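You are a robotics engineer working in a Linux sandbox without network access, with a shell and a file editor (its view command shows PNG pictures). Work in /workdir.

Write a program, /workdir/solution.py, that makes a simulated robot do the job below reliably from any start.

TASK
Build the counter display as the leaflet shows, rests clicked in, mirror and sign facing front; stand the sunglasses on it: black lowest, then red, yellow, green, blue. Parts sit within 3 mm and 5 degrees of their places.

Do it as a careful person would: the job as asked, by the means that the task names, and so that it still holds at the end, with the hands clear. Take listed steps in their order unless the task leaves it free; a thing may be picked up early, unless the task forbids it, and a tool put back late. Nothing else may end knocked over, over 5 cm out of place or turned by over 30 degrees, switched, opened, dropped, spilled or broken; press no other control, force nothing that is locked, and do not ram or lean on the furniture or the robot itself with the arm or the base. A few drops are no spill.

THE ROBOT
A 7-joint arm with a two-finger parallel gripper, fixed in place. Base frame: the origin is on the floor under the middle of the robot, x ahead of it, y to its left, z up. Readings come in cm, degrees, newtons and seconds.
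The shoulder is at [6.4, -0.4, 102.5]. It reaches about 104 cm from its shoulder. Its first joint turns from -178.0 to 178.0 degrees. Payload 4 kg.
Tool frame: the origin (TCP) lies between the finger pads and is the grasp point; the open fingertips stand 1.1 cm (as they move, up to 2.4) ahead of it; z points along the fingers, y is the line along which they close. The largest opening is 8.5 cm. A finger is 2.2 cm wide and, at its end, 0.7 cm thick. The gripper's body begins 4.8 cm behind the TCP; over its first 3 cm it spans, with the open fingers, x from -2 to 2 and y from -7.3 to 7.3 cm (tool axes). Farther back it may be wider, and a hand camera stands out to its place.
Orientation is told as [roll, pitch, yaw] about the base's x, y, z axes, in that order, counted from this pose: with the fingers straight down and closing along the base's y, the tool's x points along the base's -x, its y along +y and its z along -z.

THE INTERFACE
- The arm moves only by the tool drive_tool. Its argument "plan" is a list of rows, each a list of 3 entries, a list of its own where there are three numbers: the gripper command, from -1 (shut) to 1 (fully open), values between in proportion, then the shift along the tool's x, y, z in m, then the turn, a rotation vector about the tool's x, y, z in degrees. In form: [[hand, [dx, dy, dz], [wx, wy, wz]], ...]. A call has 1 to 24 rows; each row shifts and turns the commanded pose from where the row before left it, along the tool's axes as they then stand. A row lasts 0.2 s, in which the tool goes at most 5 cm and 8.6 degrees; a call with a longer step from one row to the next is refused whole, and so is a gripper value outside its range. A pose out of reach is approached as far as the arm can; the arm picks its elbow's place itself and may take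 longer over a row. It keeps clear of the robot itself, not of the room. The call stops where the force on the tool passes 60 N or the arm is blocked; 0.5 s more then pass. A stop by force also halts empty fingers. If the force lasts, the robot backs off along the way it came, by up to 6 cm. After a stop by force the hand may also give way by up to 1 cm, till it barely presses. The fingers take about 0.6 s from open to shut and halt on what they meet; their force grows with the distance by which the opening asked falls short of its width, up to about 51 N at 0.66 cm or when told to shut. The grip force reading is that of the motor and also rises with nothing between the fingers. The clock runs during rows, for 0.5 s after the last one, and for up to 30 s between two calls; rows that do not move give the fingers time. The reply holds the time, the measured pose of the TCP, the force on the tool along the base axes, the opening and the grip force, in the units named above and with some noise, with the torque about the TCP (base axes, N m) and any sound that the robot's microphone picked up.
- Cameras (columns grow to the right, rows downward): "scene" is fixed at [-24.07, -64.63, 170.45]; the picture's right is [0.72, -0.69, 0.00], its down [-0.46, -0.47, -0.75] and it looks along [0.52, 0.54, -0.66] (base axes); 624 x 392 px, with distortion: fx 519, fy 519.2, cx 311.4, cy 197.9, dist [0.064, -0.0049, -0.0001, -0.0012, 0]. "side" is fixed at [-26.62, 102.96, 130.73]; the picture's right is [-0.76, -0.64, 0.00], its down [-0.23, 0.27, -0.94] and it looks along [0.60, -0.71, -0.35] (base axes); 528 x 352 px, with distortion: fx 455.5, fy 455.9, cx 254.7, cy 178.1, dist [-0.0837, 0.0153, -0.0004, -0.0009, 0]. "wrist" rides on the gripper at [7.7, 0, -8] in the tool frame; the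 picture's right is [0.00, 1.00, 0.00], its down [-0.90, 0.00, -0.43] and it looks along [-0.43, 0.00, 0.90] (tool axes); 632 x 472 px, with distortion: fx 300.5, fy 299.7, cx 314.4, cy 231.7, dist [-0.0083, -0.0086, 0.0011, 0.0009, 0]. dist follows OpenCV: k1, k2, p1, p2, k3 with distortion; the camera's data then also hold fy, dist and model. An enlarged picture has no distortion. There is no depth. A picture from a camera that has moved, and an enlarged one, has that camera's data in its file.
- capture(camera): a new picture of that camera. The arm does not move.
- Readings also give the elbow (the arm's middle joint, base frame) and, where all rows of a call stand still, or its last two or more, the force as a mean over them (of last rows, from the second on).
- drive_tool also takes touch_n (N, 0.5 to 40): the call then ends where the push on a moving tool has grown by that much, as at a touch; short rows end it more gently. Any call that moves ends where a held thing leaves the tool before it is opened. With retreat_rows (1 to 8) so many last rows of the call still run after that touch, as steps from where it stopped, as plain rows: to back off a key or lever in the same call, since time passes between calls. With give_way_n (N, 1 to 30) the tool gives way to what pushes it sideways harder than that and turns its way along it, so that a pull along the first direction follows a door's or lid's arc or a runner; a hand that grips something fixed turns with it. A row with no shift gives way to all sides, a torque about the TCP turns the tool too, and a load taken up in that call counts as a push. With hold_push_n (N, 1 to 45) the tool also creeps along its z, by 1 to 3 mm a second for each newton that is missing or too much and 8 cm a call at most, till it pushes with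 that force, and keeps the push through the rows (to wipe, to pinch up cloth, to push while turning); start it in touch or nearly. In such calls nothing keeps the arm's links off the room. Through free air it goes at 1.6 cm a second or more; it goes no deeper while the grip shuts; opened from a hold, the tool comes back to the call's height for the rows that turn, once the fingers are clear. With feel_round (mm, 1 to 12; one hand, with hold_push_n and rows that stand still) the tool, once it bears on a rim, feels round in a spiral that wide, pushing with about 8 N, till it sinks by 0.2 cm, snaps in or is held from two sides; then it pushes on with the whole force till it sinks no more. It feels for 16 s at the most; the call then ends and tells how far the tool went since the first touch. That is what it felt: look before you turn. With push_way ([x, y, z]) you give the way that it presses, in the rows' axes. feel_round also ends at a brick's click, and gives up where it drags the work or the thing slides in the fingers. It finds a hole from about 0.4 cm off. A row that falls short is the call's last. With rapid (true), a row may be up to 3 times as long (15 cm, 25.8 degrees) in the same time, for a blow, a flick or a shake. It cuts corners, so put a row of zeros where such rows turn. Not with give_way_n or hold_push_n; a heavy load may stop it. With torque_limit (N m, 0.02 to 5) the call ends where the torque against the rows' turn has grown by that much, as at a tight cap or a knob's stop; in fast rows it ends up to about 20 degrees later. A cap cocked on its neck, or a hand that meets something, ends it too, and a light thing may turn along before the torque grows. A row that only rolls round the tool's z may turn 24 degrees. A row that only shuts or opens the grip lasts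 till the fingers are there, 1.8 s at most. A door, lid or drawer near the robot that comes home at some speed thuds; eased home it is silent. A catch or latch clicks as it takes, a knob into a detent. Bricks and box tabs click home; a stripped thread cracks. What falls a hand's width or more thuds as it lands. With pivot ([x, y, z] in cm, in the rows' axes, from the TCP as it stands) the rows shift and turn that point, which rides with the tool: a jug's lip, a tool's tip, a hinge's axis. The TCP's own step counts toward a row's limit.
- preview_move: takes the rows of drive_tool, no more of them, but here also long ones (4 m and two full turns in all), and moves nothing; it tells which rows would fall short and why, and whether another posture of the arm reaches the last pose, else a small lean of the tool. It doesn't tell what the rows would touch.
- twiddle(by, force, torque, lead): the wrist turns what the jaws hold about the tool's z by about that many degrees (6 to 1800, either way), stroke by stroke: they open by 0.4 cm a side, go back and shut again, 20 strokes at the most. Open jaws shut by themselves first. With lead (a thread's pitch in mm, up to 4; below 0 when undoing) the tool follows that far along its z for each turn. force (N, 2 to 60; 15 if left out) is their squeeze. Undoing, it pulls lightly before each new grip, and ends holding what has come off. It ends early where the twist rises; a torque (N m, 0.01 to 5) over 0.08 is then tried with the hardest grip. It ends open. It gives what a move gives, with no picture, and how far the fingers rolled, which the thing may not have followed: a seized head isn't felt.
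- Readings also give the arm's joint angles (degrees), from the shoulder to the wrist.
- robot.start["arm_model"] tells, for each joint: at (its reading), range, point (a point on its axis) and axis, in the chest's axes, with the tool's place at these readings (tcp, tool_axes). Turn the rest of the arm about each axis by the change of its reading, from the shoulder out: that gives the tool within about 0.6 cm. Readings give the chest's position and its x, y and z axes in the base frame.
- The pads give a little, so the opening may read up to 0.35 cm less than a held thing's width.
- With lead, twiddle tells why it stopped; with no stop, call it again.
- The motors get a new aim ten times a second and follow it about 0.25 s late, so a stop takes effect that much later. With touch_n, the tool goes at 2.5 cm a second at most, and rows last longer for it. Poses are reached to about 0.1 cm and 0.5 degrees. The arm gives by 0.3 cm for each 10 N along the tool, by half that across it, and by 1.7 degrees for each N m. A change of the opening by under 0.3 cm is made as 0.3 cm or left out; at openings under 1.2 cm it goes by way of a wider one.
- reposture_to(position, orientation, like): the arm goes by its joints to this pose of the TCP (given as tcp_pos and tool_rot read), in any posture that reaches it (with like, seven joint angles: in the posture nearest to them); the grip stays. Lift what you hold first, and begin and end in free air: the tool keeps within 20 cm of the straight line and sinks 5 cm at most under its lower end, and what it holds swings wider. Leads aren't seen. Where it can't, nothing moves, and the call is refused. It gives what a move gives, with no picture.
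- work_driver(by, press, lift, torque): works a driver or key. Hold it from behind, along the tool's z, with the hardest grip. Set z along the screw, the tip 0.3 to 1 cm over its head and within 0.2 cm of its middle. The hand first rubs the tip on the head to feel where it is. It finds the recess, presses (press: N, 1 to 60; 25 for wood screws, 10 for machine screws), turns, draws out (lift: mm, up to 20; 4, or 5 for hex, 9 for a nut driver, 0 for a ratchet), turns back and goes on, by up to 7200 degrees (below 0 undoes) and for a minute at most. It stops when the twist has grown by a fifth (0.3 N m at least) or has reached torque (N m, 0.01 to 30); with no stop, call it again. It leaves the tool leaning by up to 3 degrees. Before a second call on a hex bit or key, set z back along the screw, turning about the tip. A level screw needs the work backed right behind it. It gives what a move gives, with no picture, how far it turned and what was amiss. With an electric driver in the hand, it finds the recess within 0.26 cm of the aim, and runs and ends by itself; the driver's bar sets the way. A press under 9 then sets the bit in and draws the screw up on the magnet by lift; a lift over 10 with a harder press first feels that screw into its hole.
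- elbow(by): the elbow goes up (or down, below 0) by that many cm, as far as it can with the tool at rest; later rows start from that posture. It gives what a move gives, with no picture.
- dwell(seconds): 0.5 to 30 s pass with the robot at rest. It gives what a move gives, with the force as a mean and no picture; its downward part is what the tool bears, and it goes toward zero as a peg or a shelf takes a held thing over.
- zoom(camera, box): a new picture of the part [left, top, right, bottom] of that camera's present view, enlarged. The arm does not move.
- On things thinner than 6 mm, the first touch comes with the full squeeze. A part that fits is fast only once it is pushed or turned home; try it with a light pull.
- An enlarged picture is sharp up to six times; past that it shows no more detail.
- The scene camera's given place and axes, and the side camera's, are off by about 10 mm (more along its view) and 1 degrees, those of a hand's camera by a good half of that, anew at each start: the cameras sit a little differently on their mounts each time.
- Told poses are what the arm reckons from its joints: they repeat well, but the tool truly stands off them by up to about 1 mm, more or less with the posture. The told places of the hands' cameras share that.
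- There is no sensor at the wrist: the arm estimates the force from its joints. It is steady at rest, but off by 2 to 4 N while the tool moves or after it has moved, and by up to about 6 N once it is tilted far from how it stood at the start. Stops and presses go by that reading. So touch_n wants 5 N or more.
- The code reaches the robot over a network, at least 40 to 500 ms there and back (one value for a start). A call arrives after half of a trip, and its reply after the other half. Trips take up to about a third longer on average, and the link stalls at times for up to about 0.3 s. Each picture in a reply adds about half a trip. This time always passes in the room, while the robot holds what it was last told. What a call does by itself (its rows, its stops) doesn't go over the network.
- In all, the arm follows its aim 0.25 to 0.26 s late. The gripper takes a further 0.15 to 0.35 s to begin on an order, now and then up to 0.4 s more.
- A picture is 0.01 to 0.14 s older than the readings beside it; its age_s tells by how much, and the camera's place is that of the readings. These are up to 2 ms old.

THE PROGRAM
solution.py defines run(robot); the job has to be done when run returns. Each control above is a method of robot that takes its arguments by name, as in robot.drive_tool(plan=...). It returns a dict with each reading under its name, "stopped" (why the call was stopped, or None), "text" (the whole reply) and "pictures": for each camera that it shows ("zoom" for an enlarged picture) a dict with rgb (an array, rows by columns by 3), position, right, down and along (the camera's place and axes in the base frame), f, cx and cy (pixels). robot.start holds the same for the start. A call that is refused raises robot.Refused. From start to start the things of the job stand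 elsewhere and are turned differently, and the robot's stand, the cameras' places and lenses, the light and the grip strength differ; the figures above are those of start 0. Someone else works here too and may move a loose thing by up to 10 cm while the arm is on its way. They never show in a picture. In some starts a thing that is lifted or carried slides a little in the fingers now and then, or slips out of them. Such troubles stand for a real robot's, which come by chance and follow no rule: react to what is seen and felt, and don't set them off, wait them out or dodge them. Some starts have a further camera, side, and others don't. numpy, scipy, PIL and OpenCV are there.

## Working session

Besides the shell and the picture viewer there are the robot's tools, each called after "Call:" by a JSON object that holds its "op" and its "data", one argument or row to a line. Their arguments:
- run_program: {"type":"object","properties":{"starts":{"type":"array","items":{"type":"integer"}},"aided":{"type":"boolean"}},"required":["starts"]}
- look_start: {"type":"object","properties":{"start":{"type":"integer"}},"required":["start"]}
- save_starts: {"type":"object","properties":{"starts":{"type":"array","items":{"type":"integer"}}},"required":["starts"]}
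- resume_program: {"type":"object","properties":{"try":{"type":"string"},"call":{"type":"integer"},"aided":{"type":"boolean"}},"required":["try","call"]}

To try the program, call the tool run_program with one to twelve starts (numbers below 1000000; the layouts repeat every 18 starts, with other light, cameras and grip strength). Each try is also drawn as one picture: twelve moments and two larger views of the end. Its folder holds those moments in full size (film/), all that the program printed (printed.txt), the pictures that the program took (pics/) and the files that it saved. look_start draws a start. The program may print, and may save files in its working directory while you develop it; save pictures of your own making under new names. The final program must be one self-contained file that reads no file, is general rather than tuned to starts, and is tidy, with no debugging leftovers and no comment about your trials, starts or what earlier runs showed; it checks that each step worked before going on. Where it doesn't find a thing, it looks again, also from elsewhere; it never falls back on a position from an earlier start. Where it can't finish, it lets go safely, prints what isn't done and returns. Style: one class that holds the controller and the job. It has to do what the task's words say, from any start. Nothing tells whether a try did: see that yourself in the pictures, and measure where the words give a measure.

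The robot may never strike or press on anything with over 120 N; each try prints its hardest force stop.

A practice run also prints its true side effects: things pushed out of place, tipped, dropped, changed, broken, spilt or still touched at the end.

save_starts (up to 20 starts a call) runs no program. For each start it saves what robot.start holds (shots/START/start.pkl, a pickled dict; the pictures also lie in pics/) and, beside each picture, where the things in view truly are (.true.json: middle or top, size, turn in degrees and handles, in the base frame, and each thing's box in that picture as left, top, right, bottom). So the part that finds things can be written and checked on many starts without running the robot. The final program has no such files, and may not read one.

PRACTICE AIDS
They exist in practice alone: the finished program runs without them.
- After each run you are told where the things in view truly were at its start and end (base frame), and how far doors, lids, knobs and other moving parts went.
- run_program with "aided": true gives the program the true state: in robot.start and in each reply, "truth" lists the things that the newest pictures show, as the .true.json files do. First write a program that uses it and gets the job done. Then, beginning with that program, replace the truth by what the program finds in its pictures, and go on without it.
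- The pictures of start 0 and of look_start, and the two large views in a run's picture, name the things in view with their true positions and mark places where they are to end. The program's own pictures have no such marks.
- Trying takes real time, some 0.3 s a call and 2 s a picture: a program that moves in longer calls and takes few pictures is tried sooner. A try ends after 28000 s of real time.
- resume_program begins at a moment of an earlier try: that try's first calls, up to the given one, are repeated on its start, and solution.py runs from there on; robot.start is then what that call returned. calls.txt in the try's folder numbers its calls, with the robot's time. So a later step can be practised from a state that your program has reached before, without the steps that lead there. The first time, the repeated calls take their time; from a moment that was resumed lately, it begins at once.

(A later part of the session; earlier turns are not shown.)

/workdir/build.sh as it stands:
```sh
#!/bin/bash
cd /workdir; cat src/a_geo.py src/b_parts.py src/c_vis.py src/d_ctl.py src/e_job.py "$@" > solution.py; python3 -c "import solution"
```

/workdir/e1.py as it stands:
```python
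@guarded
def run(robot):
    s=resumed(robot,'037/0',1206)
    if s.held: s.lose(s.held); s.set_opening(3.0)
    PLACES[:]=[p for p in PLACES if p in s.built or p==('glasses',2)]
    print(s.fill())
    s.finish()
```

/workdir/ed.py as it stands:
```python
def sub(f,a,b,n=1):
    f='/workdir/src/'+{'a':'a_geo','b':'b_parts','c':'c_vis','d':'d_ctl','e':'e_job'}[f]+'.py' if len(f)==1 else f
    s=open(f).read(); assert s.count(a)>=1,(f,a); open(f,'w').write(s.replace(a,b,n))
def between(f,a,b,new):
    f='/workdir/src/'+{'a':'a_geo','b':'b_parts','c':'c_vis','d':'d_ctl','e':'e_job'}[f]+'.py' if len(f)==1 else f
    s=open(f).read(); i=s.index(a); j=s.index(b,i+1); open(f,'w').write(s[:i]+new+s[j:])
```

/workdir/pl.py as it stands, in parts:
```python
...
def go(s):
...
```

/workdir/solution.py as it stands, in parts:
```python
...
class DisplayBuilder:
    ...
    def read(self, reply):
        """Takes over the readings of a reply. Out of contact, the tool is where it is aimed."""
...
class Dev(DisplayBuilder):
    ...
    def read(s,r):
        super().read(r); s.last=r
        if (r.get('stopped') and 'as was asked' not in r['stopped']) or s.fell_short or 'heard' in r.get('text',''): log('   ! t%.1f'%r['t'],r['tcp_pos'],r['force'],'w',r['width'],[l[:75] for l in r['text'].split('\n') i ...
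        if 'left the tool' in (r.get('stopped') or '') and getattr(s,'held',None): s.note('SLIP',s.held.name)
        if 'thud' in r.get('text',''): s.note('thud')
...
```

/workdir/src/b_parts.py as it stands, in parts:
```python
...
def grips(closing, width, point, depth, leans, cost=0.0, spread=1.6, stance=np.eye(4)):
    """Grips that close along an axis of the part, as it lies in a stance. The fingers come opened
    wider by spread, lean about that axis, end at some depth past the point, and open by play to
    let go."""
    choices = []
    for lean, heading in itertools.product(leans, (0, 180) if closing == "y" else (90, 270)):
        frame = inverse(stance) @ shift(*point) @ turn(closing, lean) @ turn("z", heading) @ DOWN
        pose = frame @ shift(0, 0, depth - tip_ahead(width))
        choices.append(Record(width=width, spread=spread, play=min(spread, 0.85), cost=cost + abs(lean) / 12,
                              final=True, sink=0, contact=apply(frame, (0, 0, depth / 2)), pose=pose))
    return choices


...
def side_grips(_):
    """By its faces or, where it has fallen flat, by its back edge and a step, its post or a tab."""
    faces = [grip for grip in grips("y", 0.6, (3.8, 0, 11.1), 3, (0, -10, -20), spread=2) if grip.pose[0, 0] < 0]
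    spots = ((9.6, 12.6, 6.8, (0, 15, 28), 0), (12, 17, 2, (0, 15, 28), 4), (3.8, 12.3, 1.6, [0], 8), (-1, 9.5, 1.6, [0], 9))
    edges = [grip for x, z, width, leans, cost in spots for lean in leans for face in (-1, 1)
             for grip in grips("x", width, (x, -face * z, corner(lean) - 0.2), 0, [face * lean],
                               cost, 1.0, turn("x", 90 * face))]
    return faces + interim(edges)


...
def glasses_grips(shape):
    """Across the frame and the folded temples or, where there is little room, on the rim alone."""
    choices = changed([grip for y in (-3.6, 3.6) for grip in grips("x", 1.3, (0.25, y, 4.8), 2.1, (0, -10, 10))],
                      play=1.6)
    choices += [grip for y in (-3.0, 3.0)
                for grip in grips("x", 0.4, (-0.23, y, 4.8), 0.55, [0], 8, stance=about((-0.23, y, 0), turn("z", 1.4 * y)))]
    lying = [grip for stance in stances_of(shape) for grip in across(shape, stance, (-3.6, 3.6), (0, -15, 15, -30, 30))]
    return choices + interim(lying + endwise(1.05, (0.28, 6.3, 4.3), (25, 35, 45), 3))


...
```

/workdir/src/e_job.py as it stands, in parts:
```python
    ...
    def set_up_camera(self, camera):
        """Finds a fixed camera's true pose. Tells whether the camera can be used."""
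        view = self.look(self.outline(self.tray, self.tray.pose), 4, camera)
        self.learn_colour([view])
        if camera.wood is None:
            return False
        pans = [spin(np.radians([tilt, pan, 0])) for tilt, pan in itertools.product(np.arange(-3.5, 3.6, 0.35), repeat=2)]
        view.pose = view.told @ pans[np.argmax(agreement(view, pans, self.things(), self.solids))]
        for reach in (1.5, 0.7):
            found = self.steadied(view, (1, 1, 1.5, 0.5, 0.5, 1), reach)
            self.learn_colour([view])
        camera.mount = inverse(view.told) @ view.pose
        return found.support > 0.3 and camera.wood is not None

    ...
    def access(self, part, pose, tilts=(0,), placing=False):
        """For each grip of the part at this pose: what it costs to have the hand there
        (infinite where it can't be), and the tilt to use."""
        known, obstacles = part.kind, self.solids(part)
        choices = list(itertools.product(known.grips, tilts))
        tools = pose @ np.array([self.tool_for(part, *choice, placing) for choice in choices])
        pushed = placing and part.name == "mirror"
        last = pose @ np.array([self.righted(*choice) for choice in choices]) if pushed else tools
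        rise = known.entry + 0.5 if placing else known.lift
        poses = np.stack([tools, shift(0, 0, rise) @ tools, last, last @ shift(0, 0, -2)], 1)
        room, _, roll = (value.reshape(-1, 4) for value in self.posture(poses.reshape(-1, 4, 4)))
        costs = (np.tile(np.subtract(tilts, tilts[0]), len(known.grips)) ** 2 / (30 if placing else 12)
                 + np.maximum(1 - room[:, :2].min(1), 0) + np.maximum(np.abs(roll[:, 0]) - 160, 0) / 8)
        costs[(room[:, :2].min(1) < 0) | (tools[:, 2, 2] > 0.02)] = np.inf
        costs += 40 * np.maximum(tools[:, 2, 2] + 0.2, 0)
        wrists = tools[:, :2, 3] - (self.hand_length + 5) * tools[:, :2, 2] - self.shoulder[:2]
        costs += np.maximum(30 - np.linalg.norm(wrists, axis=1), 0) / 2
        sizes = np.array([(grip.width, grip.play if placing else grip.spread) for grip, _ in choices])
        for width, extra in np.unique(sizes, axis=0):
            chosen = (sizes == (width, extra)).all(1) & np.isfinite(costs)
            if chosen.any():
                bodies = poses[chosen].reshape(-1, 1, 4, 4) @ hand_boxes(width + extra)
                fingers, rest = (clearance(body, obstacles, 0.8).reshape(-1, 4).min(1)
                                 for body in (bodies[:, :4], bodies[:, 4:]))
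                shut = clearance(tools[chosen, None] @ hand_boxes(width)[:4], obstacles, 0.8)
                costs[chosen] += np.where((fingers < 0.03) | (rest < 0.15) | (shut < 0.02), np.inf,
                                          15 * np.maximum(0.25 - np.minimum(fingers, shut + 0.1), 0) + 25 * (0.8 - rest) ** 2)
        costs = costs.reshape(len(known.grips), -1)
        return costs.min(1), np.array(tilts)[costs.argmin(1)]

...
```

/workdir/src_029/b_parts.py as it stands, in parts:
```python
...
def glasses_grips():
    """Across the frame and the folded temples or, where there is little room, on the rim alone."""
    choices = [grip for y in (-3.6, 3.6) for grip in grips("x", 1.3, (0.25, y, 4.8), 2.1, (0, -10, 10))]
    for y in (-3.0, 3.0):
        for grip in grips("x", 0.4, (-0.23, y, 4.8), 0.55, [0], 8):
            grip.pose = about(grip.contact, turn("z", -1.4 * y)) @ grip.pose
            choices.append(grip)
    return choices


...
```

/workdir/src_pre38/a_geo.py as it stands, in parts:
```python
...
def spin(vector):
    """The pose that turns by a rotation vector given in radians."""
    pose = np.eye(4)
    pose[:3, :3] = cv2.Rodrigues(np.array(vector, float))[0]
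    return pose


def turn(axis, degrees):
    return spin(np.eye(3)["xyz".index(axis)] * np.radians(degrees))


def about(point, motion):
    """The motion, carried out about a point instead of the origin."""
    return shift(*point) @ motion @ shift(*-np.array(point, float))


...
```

```bash
cd /workdir && export OMP_NUM_THREADS=1 && ./build.sh && cat pl.py && time python3 pl.py 0 13 2>&1 | tail -50
```

```text
import time
exec(open('/workdir/dv.py').read())
def desc(m):
    g=m.grip; d=g.pose[:3,2]; l=np.degrees(np.arctan2(d[0]+d[1],-d[2]))
    return '%s y%.0f l%.0f c%s t%d/%d $%.0f%s'%(m.part.name[:2],g.contact[1],l,'+-'[int(g.pose[0,0]+g.pose[1,0]<0)],m.pick_tilt,m.place_tilt,m.cost,'' if m.place else '>stage w%.1f'%g.width)
def go(s):
    out=[]
    for place in PLACES:
        if place in s.built: continue
        for _ in range(4):
            m=s.choose(place)
            if not m: out.append('NONE %s'%(place,)); p=[p for p in s.parts if p.name==place[0] and p.place is None and p.colour in(None,GLASSES_ORDER[place[1]])][0]; break
            out.append(desc(m)); p=m.part
            if m.place: break
            p.pose=m.outcome
        p.pose=s.seat(place); p.place=place; s.built[place]=p
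    return out
if __name__=='__main__' and 'pl.py' in sys.argv[0]:
  for n in map(int,sys.argv[1:]):
    t=time.time(); print(n,' | '.join(go(nominal(n))),'%.1fs'%(time.time()-t))
0 si y0 l0 c- t0/0 $0 | si y0 l0 c- t0/0 $4 | sh y0 l0 c- t0/0 $0 | sh y0 l0 c- t0/0 $0 | sh y0 l0 c- t0/0 $0 | sh y0 l0 c- t0/0 $0 | sh y0 l0 c- t0/0 $0 | re y0 l0 c+ t0/0 $0 | re y0 l0 c+ t0/0 $0 | re y0 l0 c+ t0/0 $0 | re y0 l0 c+ t0/0 $0 | re y0 l0 c+ t0/0 $0 | si y2 l-12 c+ t9/0 $10 | mi y-3 l0 c- t0/0 $1 | gl y-4 l0 c- t2/3 $0 | gl y-4 l0 c- t2/3 $0 | gl y-4 l0 c- t2/3 $0 | gl y-4 l0 c- t2/3 $0 | gl y-3 l0 c- t2/7 $9 3.7s
13 si y0 l0 c- t0/0 $1 | si y0 l0 c- t0/0 $4 | sh y0 l0 c- t0/0 $0 | sh y0 l0 c- t0/0 $0 | sh y0 l0 c- t0/0 $0 | sh y0 l0 c- t0/0 $0 | sh y0 l20 c- t0/0 $2 | re y0 l0 c+ t0/0 $0 | re y0 l0 c+ t0/0 $0 | re y0 l0 c+ t0/0 $0 | re y0 l0 c+ t0/0 $0 | re y0 l10 c+ t0/0 $1 | si y-2 l12 c- t12/0 $15 | mi y-3 l-36 c- t4/15 $14 | gl y-4 l0 c- t2/3 $0 | gl y-4 l0 c- t2/3 $0 | gl y4 l0 c- t2/3 $0 | gl y-4 l0 c- t2/3 $0 | gl y-3 l0 c- t2/7 $9 3.1s
real	0m7.488s
user	0m7.233s
sys	0m0.185s
```

```bash
cd /workdir; cat lg.sh; cat mk.sh; df -h /workdir | tail -1; du -sh runs
```

```text
#!/bin/bash
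# lg.sh RUN START PATTERN [N]
grep -v "far s" /workdir/runs/$1_start$2/log.txt | sed -n "/$3/,\$p" | cut -c1-${5:-200} | head -${4:-40}
#!/bin/bash
# mk.sh RUN T NAME NUM : resume after a drop
cat > e1.py <<EOT
@guarded
def run(robot):
    s=resumed(robot,'$1',$2)
    if s.held: s.lose(s.held); s.set_opening(3.0)
    PLACES[:]=[p for p in PLACES if p in s.built or p==('$3',$4)]
    print(s.fill())
    s.finish()
EOT
./build.sh devhook.py resume.py e1.py; rm -f log.txt moves.txt
/dev/vda        252G   14G   68G  17% /
12G	runs
```

```bash
cd /workdir && awk 'length>120 {print FILENAME": "FNR": "length}' src/*.py; python3 -m pyflakes solution.py 2>&1 | head; python3 - <<'E'
import ast,re
src=open('solution.py').read()
t=ast.parse(src)
names=[n.name for n in ast.walk(t) if isinstance(n,ast.FunctionDef)]
for n in names:
    if len(re.findall(r'\b'+n+r'\b',src))<2: print('unused',n)
for n in t.body:
    if isinstance(n,ast.Assign):
        for x in ast.walk(n.targets[0]):
            if isinstance(x,ast.Name) and len(re.findall(r'\b'+x.id+r'\b',src))<2: print('unused const',x.id)
for k in re.findall(r'"([a-z ]+)": \[\(',src): print(k, src.count('"'+k+'"'))
E
```

```text
src/b_parts.py: 215: 125
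src/b_parts.py: 270: 124
src/e_job.py: 118: 122
src/e_job.py: 415: 126
python3.13: No module named pyflakes
unused run
unused __init__
wood 2
teak 2
white 2
bright white 2
white and teal 2
teal 2
black 6
red 2
yellow 2
green 2
blue 2
```

```bash
cd /workdir && cat > e2.py <<'E'
exec(open('ed.py').read())
sub('b','''    spots = ((9.6, 12.6, 6.8, (0, 15, 28), 0), (12, 17, 2, (0, 15, 28), 4), (3.8, 12.3, 1.6, [0], 8), (-1, 9.5, 1.6, [0], 9))
''','''    spots = ((9.6, 12.6, 6.8, (0, 15, 28), 0), (12, 17, 2, (0, 15, 28), 4),
             (3.8, 12.3, 1.6, [0], 8), (-1, 9.5, 1.6, [0], 9))
''')
sub('b','''    choices += [grip for y in (-3.0, 3.0)
                for grip in grips("x", 0.4, (-0.23, y, 4.8), 0.55, [0], 8, stance=about((-0.23, y, 0), turn("z", 1.4 * y)))]
''','''    for y in (-3.0, 3.0):
        choices += grips("x", 0.4, (-0.23, y, 4.8), 0.55, [0], 8, stance=about((-0.23, y, 0), turn("z", 1.4 * y)))
''')
sub('e','''        pans = [spin(np.radians([tilt, pan, 0])) for tilt, pan in itertools.product(np.arange(-3.5, 3.6, 0.35), repeat=2)]
''','''        angles = np.radians(np.arange(-3.5, 3.6, 0.35))
        pans = [spin((tilt, pan, 0)) for tilt, pan in itertools.product(angles, repeat=2)]
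''')
sub('e','''                costs[chosen] += np.where((fingers < 0.03) | (rest < 0.15) | (shut < 0.02), np.inf,
                                          15 * np.maximum(0.25 - np.minimum(fingers, shut + 0.1), 0) + 25 * (0.8 - rest) ** 2)
''','''                tight = 15 * np.maximum(0.25 - np.minimum(fingers, shut + 0.1), 0) + 25 * (0.8 - rest) ** 2
                costs[chosen] += np.where((fingers < 0.03) | (rest < 0.15) | (shut < 0.02), np.inf, tight)
''')
sub('b','''    """Grips that close along an axis of the part, as it lies in a stance. The fingers come opened
    wider by spread, lean about that axis, end at some depth past the point, and open by play to
    let go."""''','''    """Grips that close along an axis of the part, as it lies in a stance. The fingers come opened
    wider by spread, lean about that axis, end at some depth past the point, feel on by sink, and
    open by play to let go. A final grip is fit for setting the part into the display."""''')
E
python3 e2.py && awk 'length>120 {print FILENAME": "FNR": "length}' src/*.py; export OMP_NUM_THREADS=1; ./build.sh && python3 pl.py 1 | cut -c1-600; ./build.sh devhook.py; rm -f log.txt moves.txt; rm -rf src_042; cp -r src src_042
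```

```text
1 si y0 l0 c- t0/0 $0 | si y0 l0 c- t0/0 $4 | sh y0 l0 c- t0/0 $0 | sh y0 l0 c- t0/0 $0 | sh y0 l0 c- t0/0 $0 | sh y0 l0 c- t0/0 $0 | sh y0 l0 c- t0/0 $0 | re y0 l0 c+ t0/0 $0 | re y0 l0 c+ t0/0 $0 | re y0 l0 c+ t0/0 $0 | re y0 l0 c+ t0/0 $0 | re y0 l0 c+ t0/0 $0 | si y-2 l12 c- t9/0 $10 | mi y-3 l0 c- t0/0 $1 | gl y-4 l0 c- t2/3 $0 | gl y-4 l0 c- t2/3 $0 | gl y-4 l0 c- t2/3 $0 | gl y-4 l0 c- t2/3 $0 | gl y-3 l0 c- t2/7 $9 4.0s
```

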